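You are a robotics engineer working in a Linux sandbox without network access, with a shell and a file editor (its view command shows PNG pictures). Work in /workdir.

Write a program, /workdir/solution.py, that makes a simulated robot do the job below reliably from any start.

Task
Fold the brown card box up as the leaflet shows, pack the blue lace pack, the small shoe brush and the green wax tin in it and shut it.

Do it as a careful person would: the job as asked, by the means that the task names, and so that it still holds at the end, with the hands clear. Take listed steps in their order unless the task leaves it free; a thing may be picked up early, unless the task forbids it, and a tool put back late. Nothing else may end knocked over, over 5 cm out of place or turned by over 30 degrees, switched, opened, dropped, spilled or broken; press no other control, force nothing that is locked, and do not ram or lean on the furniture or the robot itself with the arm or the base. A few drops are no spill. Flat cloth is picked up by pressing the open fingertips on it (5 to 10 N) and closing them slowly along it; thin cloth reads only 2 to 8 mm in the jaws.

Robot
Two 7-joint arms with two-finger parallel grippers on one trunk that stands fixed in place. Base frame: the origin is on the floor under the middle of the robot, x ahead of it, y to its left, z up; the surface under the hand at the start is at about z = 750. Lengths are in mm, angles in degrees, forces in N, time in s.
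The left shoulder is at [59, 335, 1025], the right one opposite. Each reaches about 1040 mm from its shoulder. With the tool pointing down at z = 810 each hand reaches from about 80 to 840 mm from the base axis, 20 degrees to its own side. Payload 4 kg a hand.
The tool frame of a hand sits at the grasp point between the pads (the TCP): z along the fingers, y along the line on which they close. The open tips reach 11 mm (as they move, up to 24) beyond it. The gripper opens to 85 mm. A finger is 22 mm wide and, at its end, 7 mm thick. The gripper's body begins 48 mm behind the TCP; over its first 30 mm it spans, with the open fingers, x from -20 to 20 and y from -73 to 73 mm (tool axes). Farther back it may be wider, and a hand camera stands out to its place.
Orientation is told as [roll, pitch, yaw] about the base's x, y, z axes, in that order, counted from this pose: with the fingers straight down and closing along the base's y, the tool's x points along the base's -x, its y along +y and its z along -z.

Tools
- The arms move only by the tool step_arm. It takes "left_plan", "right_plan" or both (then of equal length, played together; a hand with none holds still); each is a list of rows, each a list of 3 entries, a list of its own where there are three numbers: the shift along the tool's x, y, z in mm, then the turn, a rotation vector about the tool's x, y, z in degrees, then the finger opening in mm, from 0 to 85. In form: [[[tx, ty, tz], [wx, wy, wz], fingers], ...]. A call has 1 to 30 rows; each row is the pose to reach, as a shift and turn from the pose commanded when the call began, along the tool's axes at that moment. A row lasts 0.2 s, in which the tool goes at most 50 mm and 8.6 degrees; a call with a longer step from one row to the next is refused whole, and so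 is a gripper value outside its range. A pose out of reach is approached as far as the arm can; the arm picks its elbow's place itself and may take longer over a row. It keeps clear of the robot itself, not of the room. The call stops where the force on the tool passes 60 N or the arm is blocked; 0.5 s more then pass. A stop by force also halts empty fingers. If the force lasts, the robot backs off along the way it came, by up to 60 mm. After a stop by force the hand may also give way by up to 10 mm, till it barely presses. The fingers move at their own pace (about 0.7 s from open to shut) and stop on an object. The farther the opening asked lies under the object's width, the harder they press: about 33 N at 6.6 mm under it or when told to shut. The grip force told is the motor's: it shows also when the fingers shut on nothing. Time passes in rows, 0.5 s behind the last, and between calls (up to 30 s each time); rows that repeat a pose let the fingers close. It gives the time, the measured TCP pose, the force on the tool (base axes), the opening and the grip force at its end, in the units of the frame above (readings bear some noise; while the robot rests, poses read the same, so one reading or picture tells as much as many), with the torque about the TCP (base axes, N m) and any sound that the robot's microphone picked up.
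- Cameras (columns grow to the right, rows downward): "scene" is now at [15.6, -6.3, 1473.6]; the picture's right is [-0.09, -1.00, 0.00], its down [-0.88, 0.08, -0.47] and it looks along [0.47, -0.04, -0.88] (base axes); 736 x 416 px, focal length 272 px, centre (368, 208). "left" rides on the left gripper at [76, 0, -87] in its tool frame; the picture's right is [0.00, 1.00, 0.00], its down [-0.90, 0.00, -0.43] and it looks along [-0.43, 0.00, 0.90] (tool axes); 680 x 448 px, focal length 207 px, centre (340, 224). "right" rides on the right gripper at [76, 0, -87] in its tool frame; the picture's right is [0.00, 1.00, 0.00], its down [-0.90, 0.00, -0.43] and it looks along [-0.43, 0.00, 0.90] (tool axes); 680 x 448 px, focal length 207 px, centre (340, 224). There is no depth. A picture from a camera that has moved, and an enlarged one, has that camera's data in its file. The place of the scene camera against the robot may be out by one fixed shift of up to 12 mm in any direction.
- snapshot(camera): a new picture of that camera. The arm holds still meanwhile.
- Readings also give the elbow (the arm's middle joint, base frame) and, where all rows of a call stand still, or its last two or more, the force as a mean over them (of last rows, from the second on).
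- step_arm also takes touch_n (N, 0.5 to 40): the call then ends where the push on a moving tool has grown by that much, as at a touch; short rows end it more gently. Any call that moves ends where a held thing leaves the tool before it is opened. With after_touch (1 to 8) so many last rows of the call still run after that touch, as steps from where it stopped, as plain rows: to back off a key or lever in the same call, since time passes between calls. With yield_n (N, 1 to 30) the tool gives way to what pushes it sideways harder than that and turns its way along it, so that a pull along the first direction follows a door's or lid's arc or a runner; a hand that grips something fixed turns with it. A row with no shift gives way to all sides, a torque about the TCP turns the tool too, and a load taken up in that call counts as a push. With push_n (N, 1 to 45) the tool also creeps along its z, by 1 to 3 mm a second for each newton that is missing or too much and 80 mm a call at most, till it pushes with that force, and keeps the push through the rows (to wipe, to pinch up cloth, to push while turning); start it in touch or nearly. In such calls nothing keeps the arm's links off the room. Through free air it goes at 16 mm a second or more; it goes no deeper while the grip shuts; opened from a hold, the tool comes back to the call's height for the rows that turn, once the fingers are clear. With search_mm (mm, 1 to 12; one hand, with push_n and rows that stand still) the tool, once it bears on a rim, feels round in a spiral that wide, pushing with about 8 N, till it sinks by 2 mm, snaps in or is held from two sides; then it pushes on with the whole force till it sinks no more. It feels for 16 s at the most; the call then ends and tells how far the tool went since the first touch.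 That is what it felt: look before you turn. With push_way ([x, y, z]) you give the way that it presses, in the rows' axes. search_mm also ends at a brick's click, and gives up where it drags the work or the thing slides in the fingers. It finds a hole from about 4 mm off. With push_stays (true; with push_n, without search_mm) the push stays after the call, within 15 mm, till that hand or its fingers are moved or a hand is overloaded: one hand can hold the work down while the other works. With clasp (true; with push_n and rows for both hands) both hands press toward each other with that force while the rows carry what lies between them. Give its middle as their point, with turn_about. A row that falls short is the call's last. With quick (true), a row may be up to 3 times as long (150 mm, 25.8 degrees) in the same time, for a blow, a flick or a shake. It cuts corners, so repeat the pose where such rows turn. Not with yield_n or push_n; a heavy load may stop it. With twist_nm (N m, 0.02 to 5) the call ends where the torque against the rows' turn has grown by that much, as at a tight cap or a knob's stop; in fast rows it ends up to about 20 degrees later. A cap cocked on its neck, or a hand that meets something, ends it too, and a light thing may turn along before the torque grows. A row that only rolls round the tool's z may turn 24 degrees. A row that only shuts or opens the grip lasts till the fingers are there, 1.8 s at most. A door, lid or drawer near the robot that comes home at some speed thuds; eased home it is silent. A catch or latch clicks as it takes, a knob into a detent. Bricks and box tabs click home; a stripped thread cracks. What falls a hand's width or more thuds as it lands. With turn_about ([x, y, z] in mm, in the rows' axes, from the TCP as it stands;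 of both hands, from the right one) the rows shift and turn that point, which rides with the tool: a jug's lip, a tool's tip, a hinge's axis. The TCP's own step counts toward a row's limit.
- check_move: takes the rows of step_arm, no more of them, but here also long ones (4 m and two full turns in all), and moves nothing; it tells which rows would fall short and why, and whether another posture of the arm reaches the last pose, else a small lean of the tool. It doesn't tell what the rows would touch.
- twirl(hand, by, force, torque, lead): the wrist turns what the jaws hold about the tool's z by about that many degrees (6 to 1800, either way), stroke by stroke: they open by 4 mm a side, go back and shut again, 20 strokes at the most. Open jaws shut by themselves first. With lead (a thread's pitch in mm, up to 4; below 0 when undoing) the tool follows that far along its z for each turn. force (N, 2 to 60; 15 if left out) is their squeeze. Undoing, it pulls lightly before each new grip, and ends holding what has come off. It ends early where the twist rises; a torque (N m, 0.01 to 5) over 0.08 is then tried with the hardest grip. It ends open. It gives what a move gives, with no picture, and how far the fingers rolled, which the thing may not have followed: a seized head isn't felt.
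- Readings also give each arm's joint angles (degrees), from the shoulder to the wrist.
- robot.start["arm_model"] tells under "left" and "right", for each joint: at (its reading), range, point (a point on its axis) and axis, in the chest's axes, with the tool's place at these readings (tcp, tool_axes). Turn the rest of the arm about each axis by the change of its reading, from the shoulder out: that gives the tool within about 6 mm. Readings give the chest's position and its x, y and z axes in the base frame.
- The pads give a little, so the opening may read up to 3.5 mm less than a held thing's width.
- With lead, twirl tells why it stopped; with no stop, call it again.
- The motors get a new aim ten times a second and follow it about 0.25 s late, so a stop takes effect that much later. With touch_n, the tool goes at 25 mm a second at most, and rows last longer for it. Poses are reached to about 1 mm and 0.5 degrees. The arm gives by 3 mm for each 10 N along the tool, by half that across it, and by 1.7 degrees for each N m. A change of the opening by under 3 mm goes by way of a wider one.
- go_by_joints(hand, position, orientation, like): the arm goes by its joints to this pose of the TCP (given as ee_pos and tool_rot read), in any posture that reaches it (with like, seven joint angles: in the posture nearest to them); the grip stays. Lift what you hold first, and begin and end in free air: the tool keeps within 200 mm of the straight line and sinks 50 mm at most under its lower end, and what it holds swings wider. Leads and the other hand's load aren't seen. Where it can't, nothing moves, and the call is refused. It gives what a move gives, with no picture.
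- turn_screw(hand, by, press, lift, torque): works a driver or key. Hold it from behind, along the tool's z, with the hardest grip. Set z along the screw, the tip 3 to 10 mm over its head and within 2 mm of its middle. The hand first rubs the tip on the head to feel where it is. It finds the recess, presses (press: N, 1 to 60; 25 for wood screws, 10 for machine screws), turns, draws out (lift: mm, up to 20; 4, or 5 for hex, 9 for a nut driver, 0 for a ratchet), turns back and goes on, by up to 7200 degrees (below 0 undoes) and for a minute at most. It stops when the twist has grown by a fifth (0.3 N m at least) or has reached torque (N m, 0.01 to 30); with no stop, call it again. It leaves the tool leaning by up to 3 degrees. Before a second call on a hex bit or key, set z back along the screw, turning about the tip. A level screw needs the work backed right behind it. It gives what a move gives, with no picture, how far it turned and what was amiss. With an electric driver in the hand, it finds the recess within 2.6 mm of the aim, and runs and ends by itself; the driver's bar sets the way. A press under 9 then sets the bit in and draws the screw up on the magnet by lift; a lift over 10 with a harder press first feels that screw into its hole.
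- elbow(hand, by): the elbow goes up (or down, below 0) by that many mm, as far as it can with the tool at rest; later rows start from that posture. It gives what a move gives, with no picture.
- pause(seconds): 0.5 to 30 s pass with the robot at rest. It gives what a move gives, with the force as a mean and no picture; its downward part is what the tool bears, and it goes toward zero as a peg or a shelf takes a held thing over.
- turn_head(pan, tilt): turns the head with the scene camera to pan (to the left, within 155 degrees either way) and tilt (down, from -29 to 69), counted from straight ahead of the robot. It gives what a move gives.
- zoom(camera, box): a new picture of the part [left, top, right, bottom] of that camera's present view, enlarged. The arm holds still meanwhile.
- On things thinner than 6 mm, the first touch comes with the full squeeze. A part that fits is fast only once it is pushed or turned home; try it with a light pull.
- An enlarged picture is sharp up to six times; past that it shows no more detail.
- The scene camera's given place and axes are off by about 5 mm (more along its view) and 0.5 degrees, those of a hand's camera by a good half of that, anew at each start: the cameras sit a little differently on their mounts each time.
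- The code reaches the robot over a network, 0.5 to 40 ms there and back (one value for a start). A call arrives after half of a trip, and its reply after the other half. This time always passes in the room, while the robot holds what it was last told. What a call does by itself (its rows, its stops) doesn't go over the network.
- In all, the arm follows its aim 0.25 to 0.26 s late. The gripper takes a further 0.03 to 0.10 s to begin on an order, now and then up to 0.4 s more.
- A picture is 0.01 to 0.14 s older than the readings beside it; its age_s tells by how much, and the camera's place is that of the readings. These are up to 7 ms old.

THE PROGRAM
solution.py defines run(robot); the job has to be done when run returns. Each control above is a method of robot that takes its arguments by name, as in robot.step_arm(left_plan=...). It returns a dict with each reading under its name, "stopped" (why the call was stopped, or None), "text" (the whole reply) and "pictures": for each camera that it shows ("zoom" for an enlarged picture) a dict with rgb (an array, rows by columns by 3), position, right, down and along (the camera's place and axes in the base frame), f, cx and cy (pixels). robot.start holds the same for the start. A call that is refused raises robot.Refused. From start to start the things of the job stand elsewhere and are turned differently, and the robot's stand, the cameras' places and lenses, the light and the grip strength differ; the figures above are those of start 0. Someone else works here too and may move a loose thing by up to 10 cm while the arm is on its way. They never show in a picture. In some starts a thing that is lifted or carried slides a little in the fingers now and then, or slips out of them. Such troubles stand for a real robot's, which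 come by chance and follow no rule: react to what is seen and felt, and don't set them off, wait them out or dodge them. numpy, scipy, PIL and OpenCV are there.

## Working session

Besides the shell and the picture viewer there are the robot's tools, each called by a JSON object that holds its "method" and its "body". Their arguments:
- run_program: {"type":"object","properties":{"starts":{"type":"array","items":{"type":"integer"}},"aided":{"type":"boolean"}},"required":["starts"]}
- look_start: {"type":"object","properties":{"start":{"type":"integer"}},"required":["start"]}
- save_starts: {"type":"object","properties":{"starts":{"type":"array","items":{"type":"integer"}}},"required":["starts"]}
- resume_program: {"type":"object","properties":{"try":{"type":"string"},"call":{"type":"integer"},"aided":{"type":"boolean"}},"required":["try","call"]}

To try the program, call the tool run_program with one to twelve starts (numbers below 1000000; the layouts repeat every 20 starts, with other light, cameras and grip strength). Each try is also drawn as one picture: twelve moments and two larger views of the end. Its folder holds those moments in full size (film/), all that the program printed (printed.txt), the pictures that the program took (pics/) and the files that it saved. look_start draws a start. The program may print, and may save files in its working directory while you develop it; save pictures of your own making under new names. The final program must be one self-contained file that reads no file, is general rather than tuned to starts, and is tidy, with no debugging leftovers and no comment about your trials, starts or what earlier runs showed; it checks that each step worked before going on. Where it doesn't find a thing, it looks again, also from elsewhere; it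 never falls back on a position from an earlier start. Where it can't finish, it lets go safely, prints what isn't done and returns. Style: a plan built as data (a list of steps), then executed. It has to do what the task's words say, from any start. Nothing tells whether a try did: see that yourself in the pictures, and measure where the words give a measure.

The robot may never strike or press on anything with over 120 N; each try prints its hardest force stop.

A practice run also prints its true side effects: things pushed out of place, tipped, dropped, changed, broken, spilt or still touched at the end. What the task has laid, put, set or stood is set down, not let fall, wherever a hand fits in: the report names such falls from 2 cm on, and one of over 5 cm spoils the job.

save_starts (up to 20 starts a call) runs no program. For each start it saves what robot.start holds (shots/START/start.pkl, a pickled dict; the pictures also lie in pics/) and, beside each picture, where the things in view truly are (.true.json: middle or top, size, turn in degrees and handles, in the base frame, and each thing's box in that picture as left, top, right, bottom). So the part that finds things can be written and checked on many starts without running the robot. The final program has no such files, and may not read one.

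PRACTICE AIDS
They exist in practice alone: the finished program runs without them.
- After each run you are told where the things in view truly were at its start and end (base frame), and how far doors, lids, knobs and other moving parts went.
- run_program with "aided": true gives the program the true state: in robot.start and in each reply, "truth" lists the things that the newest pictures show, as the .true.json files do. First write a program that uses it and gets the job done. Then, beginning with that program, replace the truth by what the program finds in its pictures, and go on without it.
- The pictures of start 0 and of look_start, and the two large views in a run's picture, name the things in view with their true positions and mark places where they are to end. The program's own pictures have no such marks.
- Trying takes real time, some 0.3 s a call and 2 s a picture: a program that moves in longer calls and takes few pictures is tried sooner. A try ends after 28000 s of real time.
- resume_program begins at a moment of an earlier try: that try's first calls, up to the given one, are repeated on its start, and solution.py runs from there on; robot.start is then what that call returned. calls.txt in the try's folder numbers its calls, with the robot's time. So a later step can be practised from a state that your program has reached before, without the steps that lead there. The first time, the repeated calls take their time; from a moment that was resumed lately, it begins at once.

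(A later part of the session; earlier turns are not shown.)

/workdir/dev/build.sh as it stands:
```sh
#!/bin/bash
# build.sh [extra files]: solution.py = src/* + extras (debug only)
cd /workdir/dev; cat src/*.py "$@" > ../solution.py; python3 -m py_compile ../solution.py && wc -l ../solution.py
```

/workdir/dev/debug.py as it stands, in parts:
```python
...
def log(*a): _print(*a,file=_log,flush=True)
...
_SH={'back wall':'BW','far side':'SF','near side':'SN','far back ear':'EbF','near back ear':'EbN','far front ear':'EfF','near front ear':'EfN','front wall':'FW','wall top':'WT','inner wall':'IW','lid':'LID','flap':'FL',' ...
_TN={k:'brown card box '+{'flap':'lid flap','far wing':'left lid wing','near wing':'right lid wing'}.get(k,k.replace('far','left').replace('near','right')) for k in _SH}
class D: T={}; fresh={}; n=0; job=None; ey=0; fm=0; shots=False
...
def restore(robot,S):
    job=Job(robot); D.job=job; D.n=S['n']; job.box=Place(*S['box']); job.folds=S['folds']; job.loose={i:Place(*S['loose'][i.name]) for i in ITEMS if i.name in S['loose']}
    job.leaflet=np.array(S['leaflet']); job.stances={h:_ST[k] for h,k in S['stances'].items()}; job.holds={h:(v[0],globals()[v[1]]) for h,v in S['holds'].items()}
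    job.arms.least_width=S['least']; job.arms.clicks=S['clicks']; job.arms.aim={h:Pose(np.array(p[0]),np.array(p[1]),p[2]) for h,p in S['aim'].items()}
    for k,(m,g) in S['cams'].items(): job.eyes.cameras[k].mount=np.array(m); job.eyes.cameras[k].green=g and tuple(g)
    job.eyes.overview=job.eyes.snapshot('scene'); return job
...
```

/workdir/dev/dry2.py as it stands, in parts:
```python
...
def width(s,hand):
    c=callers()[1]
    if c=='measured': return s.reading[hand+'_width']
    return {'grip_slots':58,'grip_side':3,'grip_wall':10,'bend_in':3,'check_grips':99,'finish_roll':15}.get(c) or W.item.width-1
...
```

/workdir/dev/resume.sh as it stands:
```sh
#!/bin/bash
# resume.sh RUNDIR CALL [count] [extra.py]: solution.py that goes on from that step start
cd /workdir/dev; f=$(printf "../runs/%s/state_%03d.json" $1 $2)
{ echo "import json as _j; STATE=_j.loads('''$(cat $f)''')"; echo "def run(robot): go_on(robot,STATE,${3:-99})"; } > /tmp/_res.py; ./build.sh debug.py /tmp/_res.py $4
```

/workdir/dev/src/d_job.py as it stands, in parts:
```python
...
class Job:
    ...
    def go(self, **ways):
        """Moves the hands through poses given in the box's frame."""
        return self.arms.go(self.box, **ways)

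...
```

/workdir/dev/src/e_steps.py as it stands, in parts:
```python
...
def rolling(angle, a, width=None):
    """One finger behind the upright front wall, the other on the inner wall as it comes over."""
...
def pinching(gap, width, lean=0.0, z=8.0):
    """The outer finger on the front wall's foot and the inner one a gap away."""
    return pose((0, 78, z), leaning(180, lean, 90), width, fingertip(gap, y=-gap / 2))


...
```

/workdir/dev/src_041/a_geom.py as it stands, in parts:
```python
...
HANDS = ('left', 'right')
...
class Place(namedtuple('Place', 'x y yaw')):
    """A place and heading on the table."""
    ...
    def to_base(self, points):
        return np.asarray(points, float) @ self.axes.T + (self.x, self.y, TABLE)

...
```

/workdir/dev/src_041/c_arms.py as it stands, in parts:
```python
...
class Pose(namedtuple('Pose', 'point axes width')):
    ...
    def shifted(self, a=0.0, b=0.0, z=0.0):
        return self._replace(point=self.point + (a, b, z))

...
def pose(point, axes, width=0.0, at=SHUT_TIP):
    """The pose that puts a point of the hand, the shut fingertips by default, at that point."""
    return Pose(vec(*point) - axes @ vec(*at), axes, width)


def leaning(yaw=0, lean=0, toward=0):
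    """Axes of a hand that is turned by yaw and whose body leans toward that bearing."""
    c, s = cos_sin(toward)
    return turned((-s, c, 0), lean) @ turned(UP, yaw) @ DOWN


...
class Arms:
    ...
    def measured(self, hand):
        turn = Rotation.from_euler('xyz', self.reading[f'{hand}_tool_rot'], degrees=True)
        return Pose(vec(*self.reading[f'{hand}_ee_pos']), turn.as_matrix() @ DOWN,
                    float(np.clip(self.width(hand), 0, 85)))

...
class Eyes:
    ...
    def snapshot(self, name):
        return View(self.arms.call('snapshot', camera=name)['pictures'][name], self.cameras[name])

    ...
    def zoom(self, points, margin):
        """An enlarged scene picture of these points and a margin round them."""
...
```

```bash
cd /workdir; grep -n "roll the front" -A140 runs/045_start208/log.txt | cut -c1-170 | head -150; ls runs/045_start208 runs/045_start228 | head -80
```

```text
105:== roll the front wall over into its slots #98
106-   #99 take_stance t=223 L[-0 240 170] F[0 -0 0] w0.0 e241 [35 23 10 101 -22 53 -12]
107-  @100 look a1.00 0.2s box[435 -194 -0] err[0.3 0.2 0.5] | 
108-   #101 grip_side t=226 R[96 -59 65] F[0 -1 -0] w33.9 e241 
109-   #102 grip_side t=227 R[88 -34 16] F[1 1 -1] w33.9 e241 
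110-   #103 grip_side t=229 R[88 -35 16] F[-0 -0 -0] w2.7 e241 
111-   #104 raise_front t=230 L[50 216 93] F[-0 -0 1] w0.0 R[88 -34 16] F[0 -0 -0] w2.7 e338 
112-   #105 raise_front t=232 L[50 194 7] F[0 -0 0] w0.0 R[89 -38 39] F[1 -1 -1] w2.7 e350 
113-   #106 raise_front t=236 L[51 101 85] F[-0 1 -1] w0.0 R[87 -35 16] F[-2 -1 8] w2.7 e269 
114-   #107 start_roll t=237 L[20 73 79] F[-2 3 3] w19.2 R[87 -35 16] F[-1 -1 10] w2.7 e194 
115-   #108 start_roll t=239 L[11 56 44] F[1 1 2] w49.3 R[87 -35 16] F[-2 -2 9] w2.7 e138 
116-   #109 finish_roll t=241 L[0 61 17] F[1 -0 6] w31.5 R[87 -35 16] F[-2 -0 8] w2.7 e37 
117-   #110 finish_roll t=242 L[1 65 13] F[-1 4 8] w24.1 R[87 -35 16] F[-3 -1 9] w2.7 e35 
118-   #111 finish_roll t=244 L[1 65 14] F[-0 0 5] w23.3 R[87 -35 16] F[-1 -0 9] w2.7 e39 
119-   #112 finish_roll t=244 L[1 66 14] F[1 1 5] w22.4 R[87 -35 16] F[-1 -1 8] w2.7 e38 
120-   #113 finish_roll t=246 L[1 66 14] F[1 -1 5] w22.4 R[87 -35 16] F[-2 -1 8] w2.7 e38 
121-   #114 finish_roll t=246 L[1 66 14] F[1 -0 4] w22.4 R[87 -35 16] F[-1 -1 8] w2.7 e38 
122-   #115 finish_roll t=248 L[1 67 14] F[-0 3 6] w20.6 R[87 -35 16] F[-1 -1 8] w2.7 e54 
123-   #116 finish_roll t=249 L[1 67 14] F[-0 2 6] w19.1 R[87 -35 16] F[-0 -1 9] w2.7 e66 
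124-   #117 finish_roll t=250 L[1 68 14] F[1 1 4] w17.9 R[87 -35 16] F[-1 -2 8] w2.7 e85 
125-   #118 finish_roll t=251 L[1 68 14] F[-0 4 8] w17.8 R[87 -35 16] F[-1 -1 8] w2.7 e35 
126-   #119 finish_roll t=253 L[1 70 14] F[-0 4 8] w14.3 R[87 -35 16] F[-1 -2 8] w2.7 e53 
127-   #120 finish_roll t=254 L[1 70 14] F[0 1 7] w13.4 R[87 -35 16] F[-0 -1 9] w2.7 e62 
128-   #121 finish_roll t=255 L[1 70 14] F[1 -2 5] w15.8 R[87 -35 16] F[-3 -1 8] w2.7 e80 
129-   #122 finish_roll t=256 L[1 71 13] F[-0 5 7] w13.5 R[87 -35 16] F[-2 -1 7] w2.7 e36 
130-   #123 finish_roll t=257 L[1 72 13] F[1 0 6] w11.1 R[87 -35 16] F[-1 -1 9] w2.7 e50 
131-   #124 finish_roll t=258 L[1 71 13] F[3 -3 4] w13.6 R[87 -35 16] F[-1 -2 9] w2.7 e64 
132-   #125 finish_roll t=260 L[1 70 13] F[3 -3 3] w15.6 R[86 -35 16] F[-3 -1 10] w2.7 e77 
133-   #126 finish_roll t=261 L[1 71 12] F[0 4 6] w13.1 R[86 -35 16] F[-2 -1 9] w2.7 e38 
134-   #127 finish_roll t=262 L[-0 72 9] F[1 -2 0] w26.6 R[87 -34 16] F[-1 -0 8] w3.0 e37 
135-   #128 finish_roll t=263 L[1 74 76] F[0 0 -0] w26.4 R[87 -34 16] F[-0 1 8] w3.2 e60 
136-   #129 press_tabs t=264 L[0 72 67] F[-0 0 0] w0.1 R[87 -34 16] F[-1 1 8] w3.2 e55 
137-   #130 press_tabs t=267 L[0 67 50] F[-2 -1 17] w0.1 R[87 -34 16] F[-2 1 8] w2.7 e48 
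138-   #131 press_tabs t=268 L[0 71 66] F[0 -0 -0] w0.1 R[87 -34 16] F[-1 1 8] w3.3 e52 
139-   #132 leave_side t=270 R[88 -70 85] F[2 -1 -0] w19.9 e52 
140-   #133 park t=272 L[-1 240 169] F[-0 0 1] w0.1 R[-0 -219 261] F[-0 0 0] w0.0 e231 
141-  @134 look a1.00 0.7s box[433 -194 -0] err[1.7 0.7 0.3] | FW=48/51 WT=68/55 IW=40/60
142:  !! Trying to roll the front wall over into its slots: the tabs did not click.
143-  @135 look a1.00 0.2s box[433 -194 -0] err[1.7 0.6 0.3] | WT=68/55 IW=40/60
144-   #136 grip_side t=275 R[95 -58 65] F[-0 0 1] w34.0 e227 
145-   #137 grip_side t=277 R[88 -36 17] F[-0 -1 0] w34.0 e227 
146-   #138 grip_side t=279 R[88 -36 17] F[0 0 0] w2.7 e227 
147-   #139 catch_roll t=281 L[1 114 105] F[0 -0 -1] w59.5 R[88 -36 17] F[-1 0 -0] w2.7 e334 
148-   #140 catch_roll t=284 L[0 56 38] F[-1 3 -1] w49.0 R[89 -36 18] F[1 -1 1] w3.1 e103 
149-   #141 finish_roll t=287 L[1 61 14] F[1 -0 2] w35.7 R[88 -35 17] F[-2 1 0] w3.5 e12 
150-   #142 finish_roll t=288 L[1 62 10] F[0 3 5] w29.8 R[89 -37 17] F[-0 -2 -1] w3.5 e12 
151-   #143 finish_roll t=289 L[1 65 9] F[-0 4 3] w23.0 R[88 -37 17] F[1 -3 -0] w3.0 e13 
152-   #144 finish_roll t=290 L[0 68 9] F[0 3 3] w15.2 R[88 -37 17] F[-1 -2 0] w3.7 e13 
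153-   #145 finish_roll t=291 L[1 70 10] F[1 3 3] w11.6 R[88 -36 17] F[-0 -3 0] w3.7 e12 
154-   #146 finish_roll t=292 L[0 71 10] F[1 1 2] w9.7 R[88 -36 17] F[-1 -2 1] w3.7 e14 
155-   #147 finish_roll t=293 L[1 72 10] F[1 1 2] w10.3 R[88 -36 19] F[-2 -1 3] w3.7 e26 
156-   #148 finish_roll t=294 L[0 72 10] F[2 -0 2] w12.1 R[87 -35 19] F[-2 -1 4] w3.2 e40 
157-   #149 finish_roll t=295 L[0 71 11] F[3 -0 1] w15.5 R[87 -35 20] F[-2 -1 5] w3.2 e54 
158-   #150 finish_roll t=296 L[-1 71 9] F[-0 4 3] w9.8 R[88 -36 17] F[-1 -2 1] w4.1 e12 
159-   #151 finish_roll t=298 L[-0 71 10] F[-0 2 3] w26.5 R[88 -36 18] F[0 -2 1] w3.6 e13 
160-   #152 finish_roll t=299 L[-0 72 77] F[1 -0 0] w26.5 R[88 -36 17] F[-0 1 0] w3.5 e33 
161-   #153 press_tabs t=300 L[-0 70 67] F[-1 0 0] w0.0 R[88 -36 17] F[-0 -0 1] w3.5 e31 
162-     heard: click, click
163-   #154 press_tabs t=302 L[-1 68 51] F[-8 3 20] w0.0 R[89 -36 17] F[2 -1 -1] w6.0 e26 
164-   #155 press_tabs t=303 L[0 69 65] F[-0 0 0] w0.0 R[87 -35 17] F[-0 1 1] w3.2 e29 
165-   #156 leave_side t=305 R[99 -70 89] F[-0 -1 1] w19.8 e29 
166-   #157 park t=307 L[0 239 169] F[1 0 -0] w0.0 R[1 -224 258] F[1 -0 -1] w0.0 e201 
167-  @158 look a1.00 0.2s box[434 -193 -0] err[0.6 0.1 0.3] | WT=87/82 IW=93/97
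168:== ok: roll the front wall over into its slots t=307 elbow 350 force 22 L [50 24 31 102 -32 56 -4] R [-72 37 -80 91 22 80 81]
runs/045_start208:
calls.txt
film
film.png
log.txt
look_027.json
look_034.json
look_036.json
look_043.json
look_047.json
look_064.json
look_065.json
look_081.json
look_082.json
look_098.json
look_100.json
look_134.json
look_135.json
look_158.json
pics
printed.txt
solution.py
state_007.json
state_018.json
state_034.json
state_043.json
state_064.json
state_081.json
state_098.json

runs/045_start228:
calls.txt
film
film.png
log.txt
look_027.json
look_034.json
look_036.json
look_043.json
look_047.json
look_064.json
look_065.json
look_081.json
look_082.json
look_098.json
look_100.json
look_134.json
pics
printed.txt
solution.py
state_007.json
state_018.json
state_034.json
state_043.json
state_064.json
state_081.json
state_098.json
```

```bash
cd /workdir/dev; cat > x4.py <<'EOF'

def _angles(job):
    job.eyes.snapshot('scene')
    log('        true', *['%s=%.0f' % (_SH[k], D.fresh[_TN[k]]['now']) for k in ('front wall', 'wall top', 'inner wall') if _TN[k] in D.fresh], 'grip %.0f' % job.arms.reading['left_grasp_force'])

def finish_roll(job):
    arms = job.arms
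    job.go(left=[rolling(angle, 0) for angle in (100, 110, 120, 130, 140, 146, 152)])
    _angles(job)
    for gap in (26, 22, 18, 14, 10):
        job.go(left=pinching(max(gap, arms.width('left') - 5), gap - 5), rest=1)
    _angles(job)
    for _ in range(6):
        gap = arms.width('left')
        if gap < 10.2:
            break
        job.go(left=[pinching(gap, gap + 5, 0), pinching(gap + 2, gap + 5, -5)], rest=1)
        _angles(job)
        job.go(left=pinching(gap, 0, -5), rest=2)
        job.go(left=[pinching(arms.width('left'), 0, lean) for lean in (-2, 0)], rest=1)
        job.go(left=[pinching(arms.width('left'), 0, lean) for lean in (2, 4)], rest=1)
        _angles(job)
    job.go(left=pinching(10, 26), rest=2)
    _angles(job)
    job.go(left=pinching(10, 26, z=75), step=20)
TRIES = 1
EOF
./resume.sh 045_start208 98 1 x4.py; cat ../runs/044_start228/printed.txt; sed -n 96,135p ../runs/044_start228/calls.txt | cut -c1-150
```

```text
1963 ../solution.py
Trying to roll the front wall over into its slots: the tabs did not click.
Trying to roll the front wall over into its slots: the tabs did not click.
Trying to roll the front wall over into its slots: the tabs did not click.
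Trying to roll the front wall over into its slots: the tabs did not click.
Not done: roll the front wall over into its slots; raise the back wall; fold the far wing in; fold the near wing in; fold the flap in; pack the blue lace pack; pack the small shoe brush; pack the green wax tin; see that all three things lie in place; shut the lid.
96 191.8 s step_arm
97 194.5 s step_arm
98 194.5 s zoom
99 203.2 s go_by_joints
100 203.2 s zoom
101 205.5 s step_arm
102 206.8 s step_arm
103 208.9 s step_arm
104 210.4 s step_arm
105 212.3 s step_arm
106 215.6 s step_arm
107 217.4 s step_arm
108 219.1 s step_arm
109 221.0 s step_arm
110 222.4 s step_arm
111 223.8 s step_arm
112 224.7 s step_arm
113 225.6 s step_arm
114 226.5 s step_arm
115 227.9 s step_arm
116 228.8 s step_arm
117 229.7 s step_arm
118 230.8 s step_arm
119 232.2 s step_arm
120 233.6 s step_arm
121 235.0 s step_arm
122 236.1 s step_arm
123 237.5 s step_arm
124 238.4 s step_arm
125 239.8 s step_arm
126 240.9 s step_arm
127 242.0 s step_arm
128 243.3 s step_arm
129 244.6 s step_arm
130 246.9 s step_arm
131 247.8 s step_arm
132 250.5 s step_arm
133 252.3 s step_arm
134 252.3 s zoom
135 253.1 s zoom
```

{"method": "resume_program", "body": {"try": "045_start208", "call": 98, "aided": true}}

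```text
start 208: the program ran to its end; ended at 284 s after 64 calls; force stops 0; side effects: none; picture: runs/046_start208/film.png
truly, at the start (base frame, mm): brown card box middle [451.0, -60.0, 751.0], turned -179.0 degrees; blue lace pack middle [413.0, 253.0, 759.0], turned 87.0 degrees; brown card box inside top [451.0, -62.0, 753.0], turned -179.0 degrees; small shoe brush middle [543.0, 218.0, 760.0], turned -24.0 degrees; green wax tin middle [257.0, 79.0, 760.0], turned 103.0 degrees; brown card box back wall middle [452.0, -161.0, 751.0], turned to -0.0 degrees (shut 90.0, open 0.0); brown card box left side middle [561.0, -58.0, 751.0], turned to 0.0 degrees (shut 90.0, open 0.0); brown card box right side middle [340.0, -62.0, 751.0], turned to 0.0 degrees (shut 90.0, open 0.0); brown card box front wall middle [449.0, 41.0, 751.0], turned to -0.0 degrees (shut 90.0, open 0.0); brown card box left back ear middle [563.0, -158.0, 751.0], turned to 0.0 degrees (shut 90.0, open 0.0); brown card box right back ear middle [342.0, -162.0, 751.0], turned to 0.0 degrees (shut 90.0, open 0.0); leaflet middle [721.0, -65.0, 883.0], turned -82.0 degrees; brown card box wall top middle [449.0, 68.0, 751.0], turned to -0.0 degrees (shut 90.0, open 0.0); brown card box left front ear middle [560.0, 44.0, 751.0], turned to -0.0 degrees (shut 90.0, open 0.0); brown card box right front ear middle [339.0, 41.0, 751.0], turned to -0.0 degrees (shut 90.0, open 0.0); brown card box inner wall middle [448.0, 95.0, 751.0], turned to 0.0 degrees (shut 90.0, open 0.0)
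truly, at the end (base frame, mm): brown card box middle [435.0, -193.0, 751.0], turned 180.0 degrees; blue lace pack middle [413.0, 253.0, 759.0], turned 87.0 degrees; brown card box inside top [435.0, -195.0, 753.0], turned 180.0 degrees; small shoe brush middle [543.0, 218.0, 760.0], turned -24.0 degrees; green wax tin middle [257.0, 79.0, 760.0], turned 103.0 degrees; brown card box wall top middle [435.0, -119.0, 801.0], turned to 70.2 degrees (shut 90.0, open 0.0); brown card box front wall middle [435.0, -116.0, 776.0], turned to 89.5 degrees (shut 90.0, open 0.0); brown card box inner wall middle [435.0, -124.0, 778.0], turned to 105.8 degrees (shut 90.0, open 0.0); brown card box right front ear middle [378.0, -119.0, 776.0], turned to 89.6 degrees (shut 90.0, open 0.0); brown card box left front ear middle [493.0, -120.0, 776.0], turned to 89.6 degrees (shut 90.0, open 0.0); brown card box lid middle [433.0, -389.0, 752.0], turned to -0.0 degrees (shut 90.0, open 0.0); brown card box lid flap middle [433.0, -480.0, 752.0], turned to 0.0 degrees (shut 90.0, open 0.0); brown card box right lid wing middle [333.0, -391.0, 752.0], turned to 0.1 degrees (shut 90.0, open 0.0); brown card box left lid wing middle [534.0, -393.0, 752.0], turned to 0.2 degrees (shut 90.0, open 0.0); brown card box left back ear middle [494.0, -265.0, 776.0], turned to 92.6 degrees (shut 90.0, open 0.0); brown card box right back ear middle [375.0, -264.0, 775.0], turned to 94.3 degrees (shut 90.0, open 0.0)
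truly, parts that move: brown card box back wall turns from 90 (shut) to 0 (open) degrees: -0 at the start, -1 to 0.9 on the way, 0 at the end; brown card box left side turns from 90 (shut) to 0 (open) degrees: 0 at the start, 0 to 146.5 on the way, 89 at the end; brown card box right side turns from 90 (shut) to 0 (open) degrees: 0 at the start, 0 to 157.2 on the way, 90 at the end; brown card box front wall turns from 90 (shut) to 0 (open) degrees: -0 at the start, -0 to 90.6 on the way, 89.5 at the end; brown card box left back ear turns from 90 (shut) to 0 (open) degrees: 0 at the start, -27.9 to 160.9 on the way, 92.6 at the end; brown card box right back ear turns from 90 (shut) to 0 (open) degrees: 0 at the start, -66.9 to 163.8 on the way, 94.3 at the end; brown card box wall top turns from 90 (shut) to 0 (open) degrees: -0 at the start, -0 to 97.4 on the way, 70.2 at the end; brown card box left front ear turns from 90 (shut) to 0 (open) degrees: -0 at the start, -27.9 to 151.6 on the way, 89.6 at the end
Trying to roll the front wall over into its slots: the tabs did not click.
```

```bash
cd /workdir; cut -c1-130 runs/046_start208/log.txt | sed 's/ R\[.*//' | sed -n 10,90p
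```

```text
   #108 start_roll t=236 L[20 73 79] F[-1 2 3] w19.1
   #109 start_roll t=238 L[11 57 43] F[1 2 4] w48.2
   #110 finish_roll t=240 L[0 61 16] F[1 -1 4] w31.7
        true FW=90 WT=97 IW=47 grip 2
   #112 finish_roll t=241 L[0 65 14] F[-2 5 10] w24.4
   #113 finish_roll t=242 L[1 65 13] F[-1 1 7] w23.9
   #114 finish_roll t=243 L[1 66 13] F[-1 1 8] w23.0
   #115 finish_roll t=244 L[1 66 13] F[0 -0 6] w22.5
   #116 finish_roll t=245 L[1 67 13] F[0 -1 6] w22.0
        true FW=89 WT=93 IW=67 grip 17
   #118 finish_roll t=246 L[0 66 9] F[-0 1 3] w28.3
        true FW=90 WT=94 IW=64 grip 2
   #120 finish_roll t=247 L[-0 67 10] F[-0 3 5] w23.9
   #121 finish_roll t=249 L[0 69 11] F[-1 5 7] w17.2
   #122 finish_roll t=250 L[0 70 11] F[-1 2 4] w14.1
        true FW=89 WT=71 IW=103 grip 13
   #124 finish_roll t=251 L[-0 71 9] F[-0 2 2] w21.1
        true FW=89 WT=76 IW=92 grip 3
   #126 finish_roll t=252 L[-0 73 9] F[-2 6 5] w11.6
   #127 finish_roll t=253 L[0 72 9] F[-0 1 3] w9.5
   #128 finish_roll t=254 L[0 73 9] F[1 -2 2] w11.0
        true FW=90 WT=70 IW=109 grip 17
   #130 finish_roll t=256 L[-0 73 8] F[-1 3 3] w16.8
        true FW=90 WT=70 IW=109 grip 1
   #132 finish_roll t=257 L[-1 74 8] F[-1 5 2] w11.9
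   #133 finish_roll t=258 L[0 73 8] F[0 1 -1] w9.1
   #134 finish_roll t=259 L[0 73 8] F[2 -3 -1] w10.4
        true FW=90 WT=70 IW=109 grip 20
   #136 finish_roll t=260 L[-1 73 8] F[1 3 1] w16.1
        true FW=90 WT=70 IW=109 grip 2
   #138 finish_roll t=261 L[-1 74 9] F[-1 2 2] w11.7
   #139 finish_roll t=262 L[-1 73 8] F[0 1 1] w9.1
   #140 finish_roll t=264 L[-1 74 8] F[1 -1 0] w10.3
        true FW=90 WT=70 IW=109 grip 20
   #142 finish_roll t=265 L[0 74 8] F[-0 3 1] w15.8
        true FW=90 WT=70 IW=108 grip 1
   #144 finish_roll t=266 L[0 74 8] F[-1 3 1] w11.3
   #145 finish_roll t=267 L[0 73 9] F[-2 2 1] w9.3
   #146 finish_roll t=268 L[0 73 9] F[1 -2 0] w10.5
        true FW=90 WT=70 IW=110 grip 20
   #148 finish_roll t=269 L[0 73 8] F[-0 3 2] w15.8
        true FW=90 WT=70 IW=109 grip 2
   #150 finish_roll t=270 L[0 74 8] F[-1 4 1] w11.6
   #151 finish_roll t=272 L[0 73 9] F[-1 2 0] w9.2
   #152 finish_roll t=273 L[0 74 9] F[2 -3 -1] w10.8
        true FW=90 WT=70 IW=109 grip 20
   #154 finish_roll t=274 L[-1 73 9] F[-0 1 1] w26.3
        true FW=90 WT=70 IW=108 grip 0
   #156 finish_roll t=275 L[-0 73 76] F[-1 1 -1] w26.3
   #157 press_tabs t=277 L[-1 73 67] F[-0 0 1] w0.1
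   #158 press_tabs t=279 L[1 70 52] F[-5 4 20] w0.1
   #159 press_tabs t=280 L[-1 69 66] F[1 -0 -1] w0.1
   #160 leave_side t=282
   #161 park t=284 L[-1 238 171] F[0 -0 -1] w0.1
  @162 look a1.00 0.9s box[434 -193 -0] err[1.0 0.1 0.3] | EfF=84/90 FW=88/90 WT=78/70 IW=110/106
  !! Trying to roll the front wall over into its slots: the tabs did not click.
== FAILED: roll the front wall over into its slots t=284 elbow 349 force 21 L [40 23 16 101 -25 54 -10] R [-72 37 -81 92 21 80 80]
```

```bash
cd /workdir/dev; sed -n 150,163p ../runs/046_start208/calls.txt; cat > x5.py <<'EOF'

def _angles(job, cam='scene'):
    job.eyes.snapshot(cam)
    log('        true', *['%s=%.1f' % (_SH[k], D.fresh[_TN[k]]['now']) for k in ('front wall', 'wall top', 'inner wall', 'far side', 'near side', 'far front ear', 'near front ear') if _TN[k] in D.fresh])

def run(robot):
    job = restore(robot, STATE)
    job.box = Place(435, -194, 0)
    job.arms.aim = {h: job.arms.measured(h) for h in HANDS}
    job.eyes.zoom([job.box.to_base((a, 72, 25)) for a in (-90, 90)], 10)
    _angles(job)
    above = pose((0, 71.5, 66), leaning(180))
    job.go(left=above, rest=3)
    _angles(job, 'left')
    for z in (-17, -22, -27, -32, -37):
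        job.go(left=above.shifted(z=z), step=4, rest=2)
        _angles(job)
    job.go(left=above, step=15)
    _angles(job)
EOF
./resume.sh 045_start208 98 1 x5.py
```

```text
150 270.5 s step_arm
151 271.6 s step_arm
152 272.7 s step_arm
153 272.8 s snapshot
154 273.9 s step_arm
155 273.9 s snapshot
156 275.3 s step_arm
157 276.6 s step_arm
158 278.9 s step_arm
159 279.9 s step_arm
160 282.4 s step_arm
161 284.2 s step_arm
162 284.3 s zoom
1956 ../solution.py
```

{"method": "resume_program", "body": {"try": "046_start208", "call": 156, "aided": true}}

```text
start 208: the program ran to its end; ended at 285 s after 17 calls; force stops 0; side effects: kit box left side is still touched; picture: runs/047_start208/film.png
truly, at the start (base frame, mm): brown card box middle [451.0, -60.0, 751.0], turned -179.0 degrees; blue lace pack middle [413.0, 253.0, 759.0], turned 87.0 degrees; brown card box inside top [451.0, -62.0, 753.0], turned -179.0 degrees; small shoe brush middle [543.0, 218.0, 760.0], turned -24.0 degrees; green wax tin middle [257.0, 79.0, 760.0], turned 103.0 degrees; brown card box back wall middle [452.0, -161.0, 751.0], turned to -0.0 degrees (shut 90.0, open 0.0); brown card box left side middle [561.0, -58.0, 751.0], turned to 0.0 degrees (shut 90.0, open 0.0); brown card box right side middle [340.0, -62.0, 751.0], turned to 0.0 degrees (shut 90.0, open 0.0); brown card box front wall middle [449.0, 41.0, 751.0], turned to -0.0 degrees (shut 90.0, open 0.0); brown card box left back ear middle [563.0, -158.0, 751.0], turned to 0.0 degrees (shut 90.0, open 0.0); brown card box right back ear middle [342.0, -162.0, 751.0], turned to 0.0 degrees (shut 90.0, open 0.0); leaflet middle [721.0, -65.0, 883.0], turned -82.0 degrees; brown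 card box wall top middle [449.0, 68.0, 751.0], turned to -0.0 degrees (shut 90.0, open 0.0); brown card box left front ear middle [560.0, 44.0, 751.0], turned to -0.0 degrees (shut 90.0, open 0.0); brown card box right front ear middle [339.0, 41.0, 751.0], turned to -0.0 degrees (shut 90.0, open 0.0); brown card box inner wall middle [448.0, 95.0, 751.0], turned to 0.0 degrees (shut 90.0, open 0.0)
truly, at the end (base frame, mm): brown card box middle [435.0, -193.0, 751.0], turned 179.0 degrees; blue lace pack middle [413.0, 253.0, 759.0], turned 87.0 degrees; brown card box inside top [435.0, -195.0, 753.0], turned 179.0 degrees; small shoe brush middle [543.0, 218.0, 760.0], turned -24.0 degrees; green wax tin middle [257.0, 79.0, 760.0], turned 103.0 degrees; brown card box wall top middle [436.0, -119.0, 801.0], turned to 70.2 degrees (shut 90.0, open 0.0); brown card box left back ear middle [495.0, -266.0, 776.0], turned to 92.6 degrees (shut 90.0, open 0.0); brown card box left side middle [522.0, -194.0, 776.0], turned to 89.0 degrees (shut 90.0, open 0.0); brown card box inner wall middle [436.0, -125.0, 778.0], turned to 105.1 degrees (shut 90.0, open 0.0); brown card box front wall middle [436.0, -116.0, 776.0], turned to 89.5 degrees (shut 90.0, open 0.0); brown card box right front ear middle [379.0, -119.0, 776.0], turned to 89.6 degrees (shut 90.0, open 0.0); brown card box left front ear middle [494.0, -120.0, 776.0], turned to 89.6 degrees (shut 90.0, open 0.0); brown card box back wall middle [435.0, -294.0, 751.0], turned to 0.1 degrees (shut 90.0, open 0.0); brown card box right side middle [349.0, -192.0, 776.0], turned to 90.0 degrees (shut 90.0, open 0.0); brown card box right back ear middle [375.0, -264.0, 775.0], turned to 94.3 degrees (shut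 90.0, open 0.0); brown card box left lid wing middle [534.0, -393.0, 752.0], turned to 0.2 degrees (shut 90.0, open 0.0)
truly, parts that move: brown card box back wall turns from 90 (shut) to 0 (open) degrees: -0 at the start, -0 to 0.9 on the way, 0.1 at the end; brown card box left side turns from 90 (shut) to 0 (open) degrees: 0 at the start, 0 to 89.9 on the way, 89 at the end; brown card box right side turns from 90 (shut) to 0 (open) degrees: 0 at the start, 0 to 90.2 on the way, 90 at the end; brown card box front wall turns from 90 (shut) to 0 (open) degrees: -0 at the start, -0 to 90.6 on the way, 89.5 at the end; brown card box left back ear turns from 90 (shut) to 0 (open) degrees: 0 at the start, 0 to 92.8 on the way, 92.6 at the end; brown card box right back ear turns from 90 (shut) to 0 (open) degrees: 0 at the start, 0 to 94.5 on the way, 94.3 at the end; brown card box wall top turns from 90 (shut) to 0 (open) degrees: -0 at the start, -0 to 97.4 on the way, 70.2 at the end; brown card box left front ear turns from 90 (shut) to 0 (open) degrees: -0 at the start, -0 to 92.2 on the way, 89.6 at the end
```

```bash
cd /workdir; cut -c1-150 runs/047_start208/log.txt; ls runs/047_start208/pics | head -30
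```

```text
        true FW=89.7 WT=69.9 IW=107.4 SF=89.0 SN=90.0 EfF=89.6 EfN=89.6
   #102 run t=277 L[0 72 66] F[1 0 1] w0.1 e51 
        true FW=89.7 WT=69.9 IW=107.3 SF=89.0 SN=90.0 EfF=89.6 EfN=89.6
   #104 run t=279 L[1 71 52] F[-2 1 5] w0.1 e47 
        true FW=89.5 WT=70.3 IW=105.2 SF=89.0 SN=90.0 EfF=89.6 EfN=89.6
   #106 run t=280 L[1 70 52] F[-1 3 14] w0.1 e47 
        true FW=89.8 WT=70.3 IW=105.1 SF=89.0 SN=90.0 EfF=89.6 EfN=89.6
   #108 run t=282 L[1 69 51] F[-3 4 20] w0.1 e47 
        true FW=90.5 WT=68.9 IW=106.4 SF=89.0 SN=90.0 EfF=90.0 EfN=90.0
   #110 run t=283 L[1 68 51] F[-4 4 28] w0.1 e49 
        true FW=90.5 WT=68.9 IW=106.4 SF=89.0 SN=90.0 EfF=90.0 EfN=90.0
   #112 run t=284 L[1 68 51] F[-7 7 33] w0.1 e44 
        true FW=90.6 WT=68.9 IW=106.4 SF=89.1 SN=90.0 EfF=90.1 EfN=90.1
   #114 run t=285 L[0 71 66] F[0 1 -1] w0.1 e49 
        true FW=89.5 WT=70.2 IW=105.1 SF=89.0 SN=90.0 EfF=89.6 EfN=89.6
189_scene.json
189_scene.png
190_zoom.json
190_zoom.png
191_scene.json
191_scene.png
193_left.json
193_left.png
195_scene.json
195_scene.png
197_scene.json
197_scene.png
199_scene.json
199_scene.png
201_scene.json
201_scene.png
203_scene.json
203_scene.png
205_scene.json
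205_scene.png
```

View /workdir/runs/047_start208/pics/190_zoom.png

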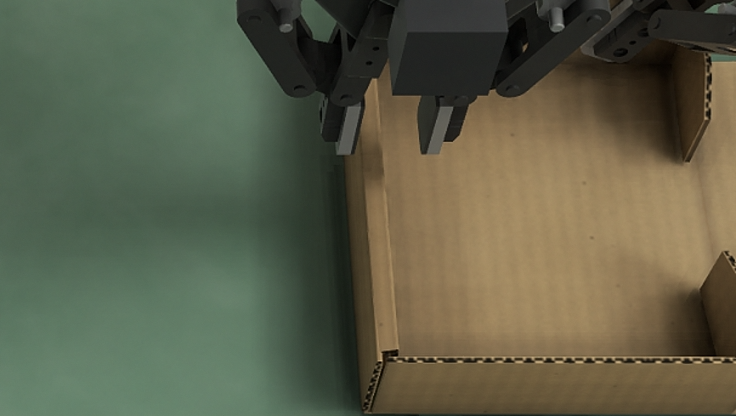

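View /workdir/runs/047_start208/pics/193_left.png

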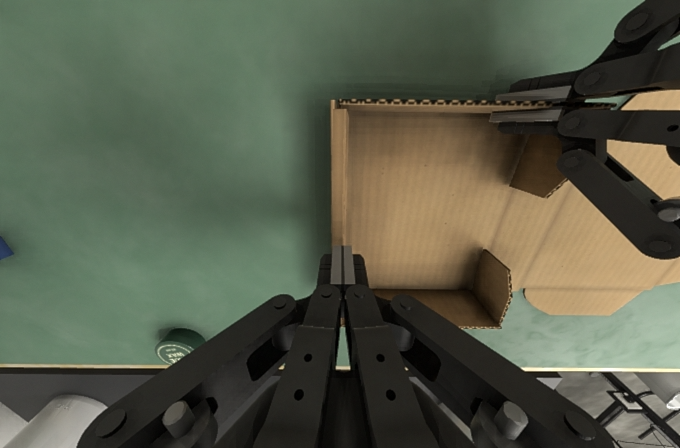

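```bash
cd /workdir/dev
cat > x4.py <<'EOF'

def _angles(job):
    job.eyes.snapshot('scene')
    log('        true', *['%s=%.1f' % (_SH[k], D.fresh[_TN[k]]['now']) for k in ('front wall', 'wall top', 'inner wall') if _TN[k] in D.fresh], 'grip %.0f' % job.arms.reading['left_grasp_force'])

def finish_roll(job):
    arms = job.arms
    def rock(*leans):
        job.go(left=[pinching(arms.width('left'), 0, lean) for lean in leans], rest=1)
    job.go(left=[rolling(angle, 0) for angle in (100, 110, 120, 130, 140, 146, 152)])
    for gap in (26, 22, 18, 14, 10):
        job.go(left=pinching(max(gap, arms.width('left') - 5), gap - 5), rest=1)
    _angles(job)
    for _ in range(6):
        if arms.width('left') < 10.3:
            break
        rock(2, 4)
        gap = arms.width('left')
        job.go(left=[pinching(gap, gap + 5, 4), pinching(gap + 2, gap + 5, -5)], rest=1)
        job.go(left=pinching(gap, 0, -5), rest=2)
        rock(-2, 0)
        _angles(job)
    rock(3, 6)
    _angles(job)
    rock(3, 0)
    _angles(job)
    rock(-3, -6)
    _angles(job)
    job.go(left=[pinching(10, 26, -6), pinching(10, 26)], rest=2)
    _angles(job)
    job.go(left=pinching(10, 26, z=75), step=20)
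TRIES = 1
EOF
./resume.sh 045_start208 98 1 x4.py
```

```text
1969 ../solution.py
```

{"method": "resume_program", "body": {"try": "045_start208", "call": 98, "aided": true}}

```text
start 208: the program ran to its end; ended at 273 s after 43 calls; force stops 0; side effects: none; picture: runs/048_start208/film.png
truly, at the start (base frame, mm): brown card box middle [451.0, -60.0, 751.0], turned -179.0 degrees; blue lace pack middle [413.0, 253.0, 759.0], turned 87.0 degrees; brown card box inside top [451.0, -62.0, 753.0], turned -179.0 degrees; small shoe brush middle [543.0, 218.0, 760.0], turned -24.0 degrees; green wax tin middle [257.0, 79.0, 760.0], turned 103.0 degrees; brown card box back wall middle [452.0, -161.0, 751.0], turned to -0.0 degrees (shut 90.0, open 0.0); brown card box left side middle [561.0, -58.0, 751.0], turned to 0.0 degrees (shut 90.0, open 0.0); brown card box right side middle [340.0, -62.0, 751.0], turned to 0.0 degrees (shut 90.0, open 0.0); brown card box front wall middle [449.0, 41.0, 751.0], turned to -0.0 degrees (shut 90.0, open 0.0); brown card box left back ear middle [563.0, -158.0, 751.0], turned to 0.0 degrees (shut 90.0, open 0.0); brown card box right back ear middle [342.0, -162.0, 751.0], turned to 0.0 degrees (shut 90.0, open 0.0); leaflet middle [721.0, -65.0, 883.0], turned -82.0 degrees; brown card box wall top middle [449.0, 68.0, 751.0], turned to -0.0 degrees (shut 90.0, open 0.0); brown card box left front ear middle [560.0, 44.0, 751.0], turned to -0.0 degrees (shut 90.0, open 0.0); brown card box right front ear middle [339.0, 41.0, 751.0], turned to -0.0 degrees (shut 90.0, open 0.0); brown card box inner wall middle [448.0, 95.0, 751.0], turned to 0.0 degrees (shut 90.0, open 0.0)
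truly, at the end (base frame, mm): brown card box middle [436.0, -194.0, 751.0], turned 180.0 degrees; blue lace pack middle [413.0, 253.0, 759.0], turned 87.0 degrees; brown card box inside top [436.0, -195.0, 753.0], turned 180.0 degrees; small shoe brush middle [543.0, 218.0, 760.0], turned -24.0 degrees; green wax tin middle [257.0, 79.0, 760.0], turned 103.0 degrees; brown card box wall top middle [436.0, -120.0, 800.0], turned to 85.7 degrees (shut 90.0, open 0.0); brown card box front wall middle [436.0, -117.0, 776.0], turned to 89.4 degrees (shut 90.0, open 0.0); brown card box inner wall middle [436.0, -124.0, 776.0], turned to 93.4 degrees (shut 90.0, open 0.0); brown card box left front ear middle [494.0, -121.0, 776.0], turned to 89.6 degrees (shut 90.0, open 0.0); brown card box right front ear middle [379.0, -120.0, 775.0], turned to 89.6 degrees (shut 90.0, open 0.0); brown card box lid middle [434.0, -390.0, 752.0], turned to -0.0 degrees (shut 90.0, open 0.0); brown card box lid flap middle [433.0, -481.0, 751.0], turned to 0.0 degrees (shut 90.0, open 0.0); brown card box right lid wing middle [334.0, -392.0, 752.0], turned to 0.1 degrees (shut 90.0, open 0.0); brown card box left lid wing middle [534.0, -394.0, 752.0], turned to 0.2 degrees (shut 90.0, open 0.0); brown card box left back ear middle [495.0, -266.0, 776.0], turned to 92.6 degrees (shut 90.0, open 0.0); brown card box right back ear middle [376.0, -265.0, 775.0], turned to 94.3 degrees (shut 90.0, open 0.0)
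truly, parts that move: brown card box back wall turns from 90 (shut) to 0 (open) degrees: -0 at the start, -0.1 to 0.8 on the way, 0 at the end; brown card box left side turns from 90 (shut) to 0 (open) degrees: 0 at the start, 0 to 89.9 on the way, 89.1 at the end; brown card box right side turns from 90 (shut) to 0 (open) degrees: 0 at the start, 0 to 90.3 on the way, 90.2 at the end; brown card box front wall turns from 90 (shut) to 0 (open) degrees: -0 at the start, -0 to 90.6 on the way, 89.4 at the end; brown card box left back ear turns from 90 (shut) to 0 (open) degrees: 0 at the start, 0 to 92.8 on the way, 92.6 at the end; brown card box right back ear turns from 90 (shut) to 0 (open) degrees: 0 at the start, 0 to 94.5 on the way, 94.3 at the end; brown card box wall top turns from 90 (shut) to 0 (open) degrees: -0 at the start, -0 to 97.2 on the way, 85.7 at the end; brown card box left front ear turns from 90 (shut) to 0 (open) degrees: -0 at the start, -0 to 92.1 on the way, 89.6 at the end
```

```bash
cd /workdir; cut -c1-130 runs/048_start208/log.txt | sed 's/ R\[.*//' | sed -n 12,90p; cd dev; ./resume.sh 045_start228 98 1 x4.py
```

```text
   #110 finish_roll t=240 L[1 61 18] F[1 -1 4] w32.5
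   #111 finish_roll t=241 L[2 64 14] F[-1 5 8] w25.0
   #112 finish_roll t=242 L[2 65 14] F[1 2 6] w23.0
   #113 finish_roll t=243 L[2 66 14] F[1 1 5] w22.5
   #114 finish_roll t=244 L[2 66 14] F[1 -1 5] w22.5
   #115 finish_roll t=245 L[2 66 14] F[0 -0 5] w21.8
        true FW=88.7 WT=94.3 IW=65.6 grip 17
   #117 rock t=247 L[2 67 14] F[-1 2 5] w19.9
   #118 finish_roll t=249 L[0 68 10] F[-0 2 3] w26.9
   #119 finish_roll t=250 L[1 68 10] F[-1 6 4] w21.8
   #120 rock t=252 L[1 69 11] F[-3 6 4] w13.5
        true FW=89.8 WT=70.4 IW=103.4 grip 17
   #122 rock t=253 L[1 71 11] F[1 1 0] w11.1
   #123 finish_roll t=254 L[0 72 9] F[-1 1 0] w16.4
   #124 finish_roll t=255 L[0 72 10] F[-1 4 2] w11.2
   #125 rock t=256 L[0 72 10] F[0 2 0] w9.2
        true FW=90.0 WT=69.7 IW=110.4 grip 20
   #127 rock t=258 L[0 72 10] F[2 -2 -0] w12.1
        true FW=89.7 WT=68.6 IW=108.2 grip 19
   #129 rock t=259 L[0 73 10] F[-2 3 2] w9.3
        true FW=89.9 WT=72.0 IW=108.1 grip 20
   #131 rock t=260 L[0 73 11] F[-2 3 2] w11.2
        true FW=90.5 WT=78.8 IW=101.6 grip 19
   #133 finish_roll t=262 L[-0 72 10] F[1 1 -1] w25.6
        true FW=89.5 WT=78.8 IW=100.2 grip 0
   #135 finish_roll t=263 L[0 72 77] F[0 -0 -2] w25.6
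   #136 press_tabs t=265 L[-0 72 67] F[1 -0 -1] w0.0
     heard: click, click
   #137 press_tabs t=267 L[-0 69 50] F[-5 4 18] w0.0
   #138 press_tabs t=268 L[1 71 67] F[0 -1 1] w0.0
   #139 leave_side t=271
   #140 park t=272 L[1 240 170] F[1 -0 -1] w0.0
  @141 look a1.00 0.2s box[435 -194 -0] err[1.2 -0.1 0.4] | 
== ok: roll the front wall over into its slots t=272 elbow 349 force 19 L [37 23 14 101 -24 53 -10] R [-72 37 -81 92 22 80 80]
1969 ../solution.py
```

{"method": "resume_program", "body": {"try": "044_start228", "call": 98, "aided": true}}

```text
start 228: the program ran to its end; ended at 246 s after 39 calls; force stops 0; side effects: none; picture: runs/049_start228/film.png
truly, at the start (base frame, mm): brown card box middle [451.0, -60.0, 751.0], turned -179.0 degrees; blue lace pack middle [413.0, 253.0, 759.0], turned 87.0 degrees; brown card box inside top [451.0, -62.0, 753.0], turned -179.0 degrees; small shoe brush middle [543.0, 218.0, 760.0], turned -24.0 degrees; green wax tin middle [257.0, 79.0, 760.0], turned 103.0 degrees; brown card box left back ear middle [563.0, -159.0, 751.0], turned to 0.0 degrees (shut 90.0, open 0.0); leaflet middle [721.0, -65.0, 883.0], turned -82.0 degrees; brown card box left side middle [561.0, -58.0, 751.0], turned to 0.0 degrees (shut 90.0, open 0.0); brown card box back wall middle [452.0, -161.0, 751.0], turned to -0.0 degrees (shut 90.0, open 0.0); brown card box left lid wing middle [554.0, -258.0, 751.0], turned to 0.0 degrees (shut 90.0, open 0.0); brown card box lid middle [454.0, -256.0, 751.0], turned to 0.0 degrees (shut 90.0, open 0.0); brown card box left front ear middle [560.0, 44.0, 751.0], turned to -0.0 degrees (shut 90.0, open 0.0); brown card box front wall middle [449.0, 41.0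, 751.0], turned to -0.0 degrees (shut 90.0, open 0.0); brown card box right back ear middle [342.0, -162.0, 751.0], turned to 0.0 degrees (shut 90.0, open 0.0); brown card box right side middle [340.0, -62.0, 751.0], turned to 0.0 degrees (shut 90.0, open 0.0); brown card box wall top middle [449.0, 68.0, 751.0], turned to -0.0 degrees (shut 90.0, open 0.0)
truly, at the end (base frame, mm): brown card box middle [435.0, -195.0, 751.0], turned 179.0 degrees; blue lace pack middle [413.0, 253.0, 759.0], turned 87.0 degrees; brown card box inside top [435.0, -197.0, 753.0], turned 179.0 degrees; small shoe brush middle [543.0, 218.0, 760.0], turned -24.0 degrees; green wax tin middle [257.0, 79.0, 760.0], turned 103.0 degrees; brown card box wall top middle [436.0, -122.0, 800.0], turned to 83.0 degrees (shut 90.0, open 0.0); brown card box front wall middle [436.0, -119.0, 776.0], turned to 89.4 degrees (shut 90.0, open 0.0); brown card box inner wall middle [436.0, -126.0, 777.0], turned to 96.1 degrees (shut 90.0, open 0.0); brown card box right front ear middle [379.0, -121.0, 776.0], turned to 89.6 degrees (shut 90.0, open 0.0); brown card box left front ear middle [494.0, -123.0, 776.0], turned to 89.6 degrees (shut 90.0, open 0.0); brown card box lid middle [433.0, -392.0, 752.0], turned to -0.0 degrees (shut 90.0, open 0.0); brown card box lid flap middle [432.0, -483.0, 752.0], turned to 0.0 degrees (shut 90.0, open 0.0); brown card box right lid wing middle [332.0, -394.0, 752.0], turned to 0.2 degrees (shut 90.0, open 0.0); brown card box left lid wing middle [533.0, -396.0, 752.0], turned to 0.4 degrees (shut 90.0, open 0.0); brown card box left back ear middle [494.0, -269.0, 776.0], turned to 91.0 degrees (shut 90.0, open 0.0); brown card box right back ear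 middle [375.0, -267.0, 776.0], turned to 91.5 degrees (shut 90.0, open 0.0)
truly, parts that move: brown card box left back ear turns from 90 (shut) to 0 (open) degrees: 0 at the start, -27.9 to 158.3 on the way, 91 at the end; brown card box left side turns from 90 (shut) to 0 (open) degrees: 0 at the start, 0 to 146.7 on the way, 88.9 at the end; brown card box back wall turns from 90 (shut) to 0 (open) degrees: -0 at the start, -0.4 to 0.9 on the way, 0 at the end; brown card box left lid wing turns from 90 (shut) to 0 (open) degrees: 0 at the start, 0 to 0.4 on the way, 0.4 at the end; brown card box lid turns from 90 (shut) to 0 (open) degrees: 0 at the start, -0.3 to 0.6 on the way, -0 at the end; brown card box left front ear turns from 90 (shut) to 0 (open) degrees: -0 at the start, -27.9 to 154.7 on the way, 89.6 at the end; brown card box front wall turns from 90 (shut) to 0 (open) degrees: -0 at the start, -0 to 90.7 on the way, 89.4 at the end; brown card box right back ear turns from 90 (shut) to 0 (open) degrees: 0 at the start, -56.1 to 158.6 on the way, 91.5 at the end
```

```bash
cd /workdir; cut -c1-130 runs/049_start228/log.txt | sed 's/ R\[.*//' | sed -n 12,90p
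```

```text
     stopped: stopped in row 7 (left hand): the held thing left the tool; the commanded pose is now the measured one
   #110 finish_roll t=221 L[3 62 17] F[2 -0 0] w32.3
   #111 finish_roll t=221 L[2 63 16] F[1 -0 6] w32.0
   #112 finish_roll t=222 L[2 66 14] F[0 5 9] w24.0
   #113 finish_roll t=223 L[2 67 13] F[1 1 9] w23.1
   #114 finish_roll t=224 L[2 68 14] F[1 2 8] w22.0
   #115 finish_roll t=225 L[2 68 14] F[2 0 6] w22.0
   #116 finish_roll t=226 L[2 68 14] F[2 -0 6] w21.4
        true FW=88.8 WT=91.8 IW=69.2 grip 19
   #118 rock t=227 L[2 69 14] F[-1 5 9] w19.3
   #119 finish_roll t=228 L[1 69 9] F[0 3 4] w27.0
   #120 finish_roll t=230 L[1 72 10] F[0 8 6] w16.0
   #121 rock t=231 L[1 73 10] F[1 3 2] w9.6
        true FW=90.2 WT=69.9 IW=110.2 grip 23
   #123 rock t=232 L[2 73 10] F[3 -2 2] w11.6
        true FW=89.7 WT=68.8 IW=108.5 grip 23
   #125 rock t=233 L[1 74 10] F[-0 3 5] w9.2
        true FW=90.0 WT=74.6 IW=105.7 grip 23
     heard: click, click
   #127 rock t=234 L[1 75 9] F[-1 5 2] w11.4
        true FW=90.5 WT=79.9 IW=100.6 grip 22
   #129 finish_roll t=236 L[1 73 8] F[0 -0 0] w25.8
        true FW=89.5 WT=79.7 IW=99.3 grip 0
   #131 finish_roll t=237 L[2 73 75] F[1 -0 0] w25.8
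   #132 press_tabs t=239 L[2 72 67] F[0 0 0] w0.0
   #133 press_tabs t=241 L[0 71 51] F[-3 4 17] w0.0
   #134 press_tabs t=242 L[-1 72 67] F[-1 0 0] w0.0
   #135 leave_side t=245
   #136 park t=246 L[-1 241 171] F[0 0 1] w0.0
  @137 look a1.00 0.2s box[435 -197 -1] err[0.3 2.2 -0.5] | 
== ok: roll the front wall over into its slots t=246 elbow 348 force 18 L [38 23 14 101 -24 53 -10] R [-72 37 -81 92 22 80 80]
```

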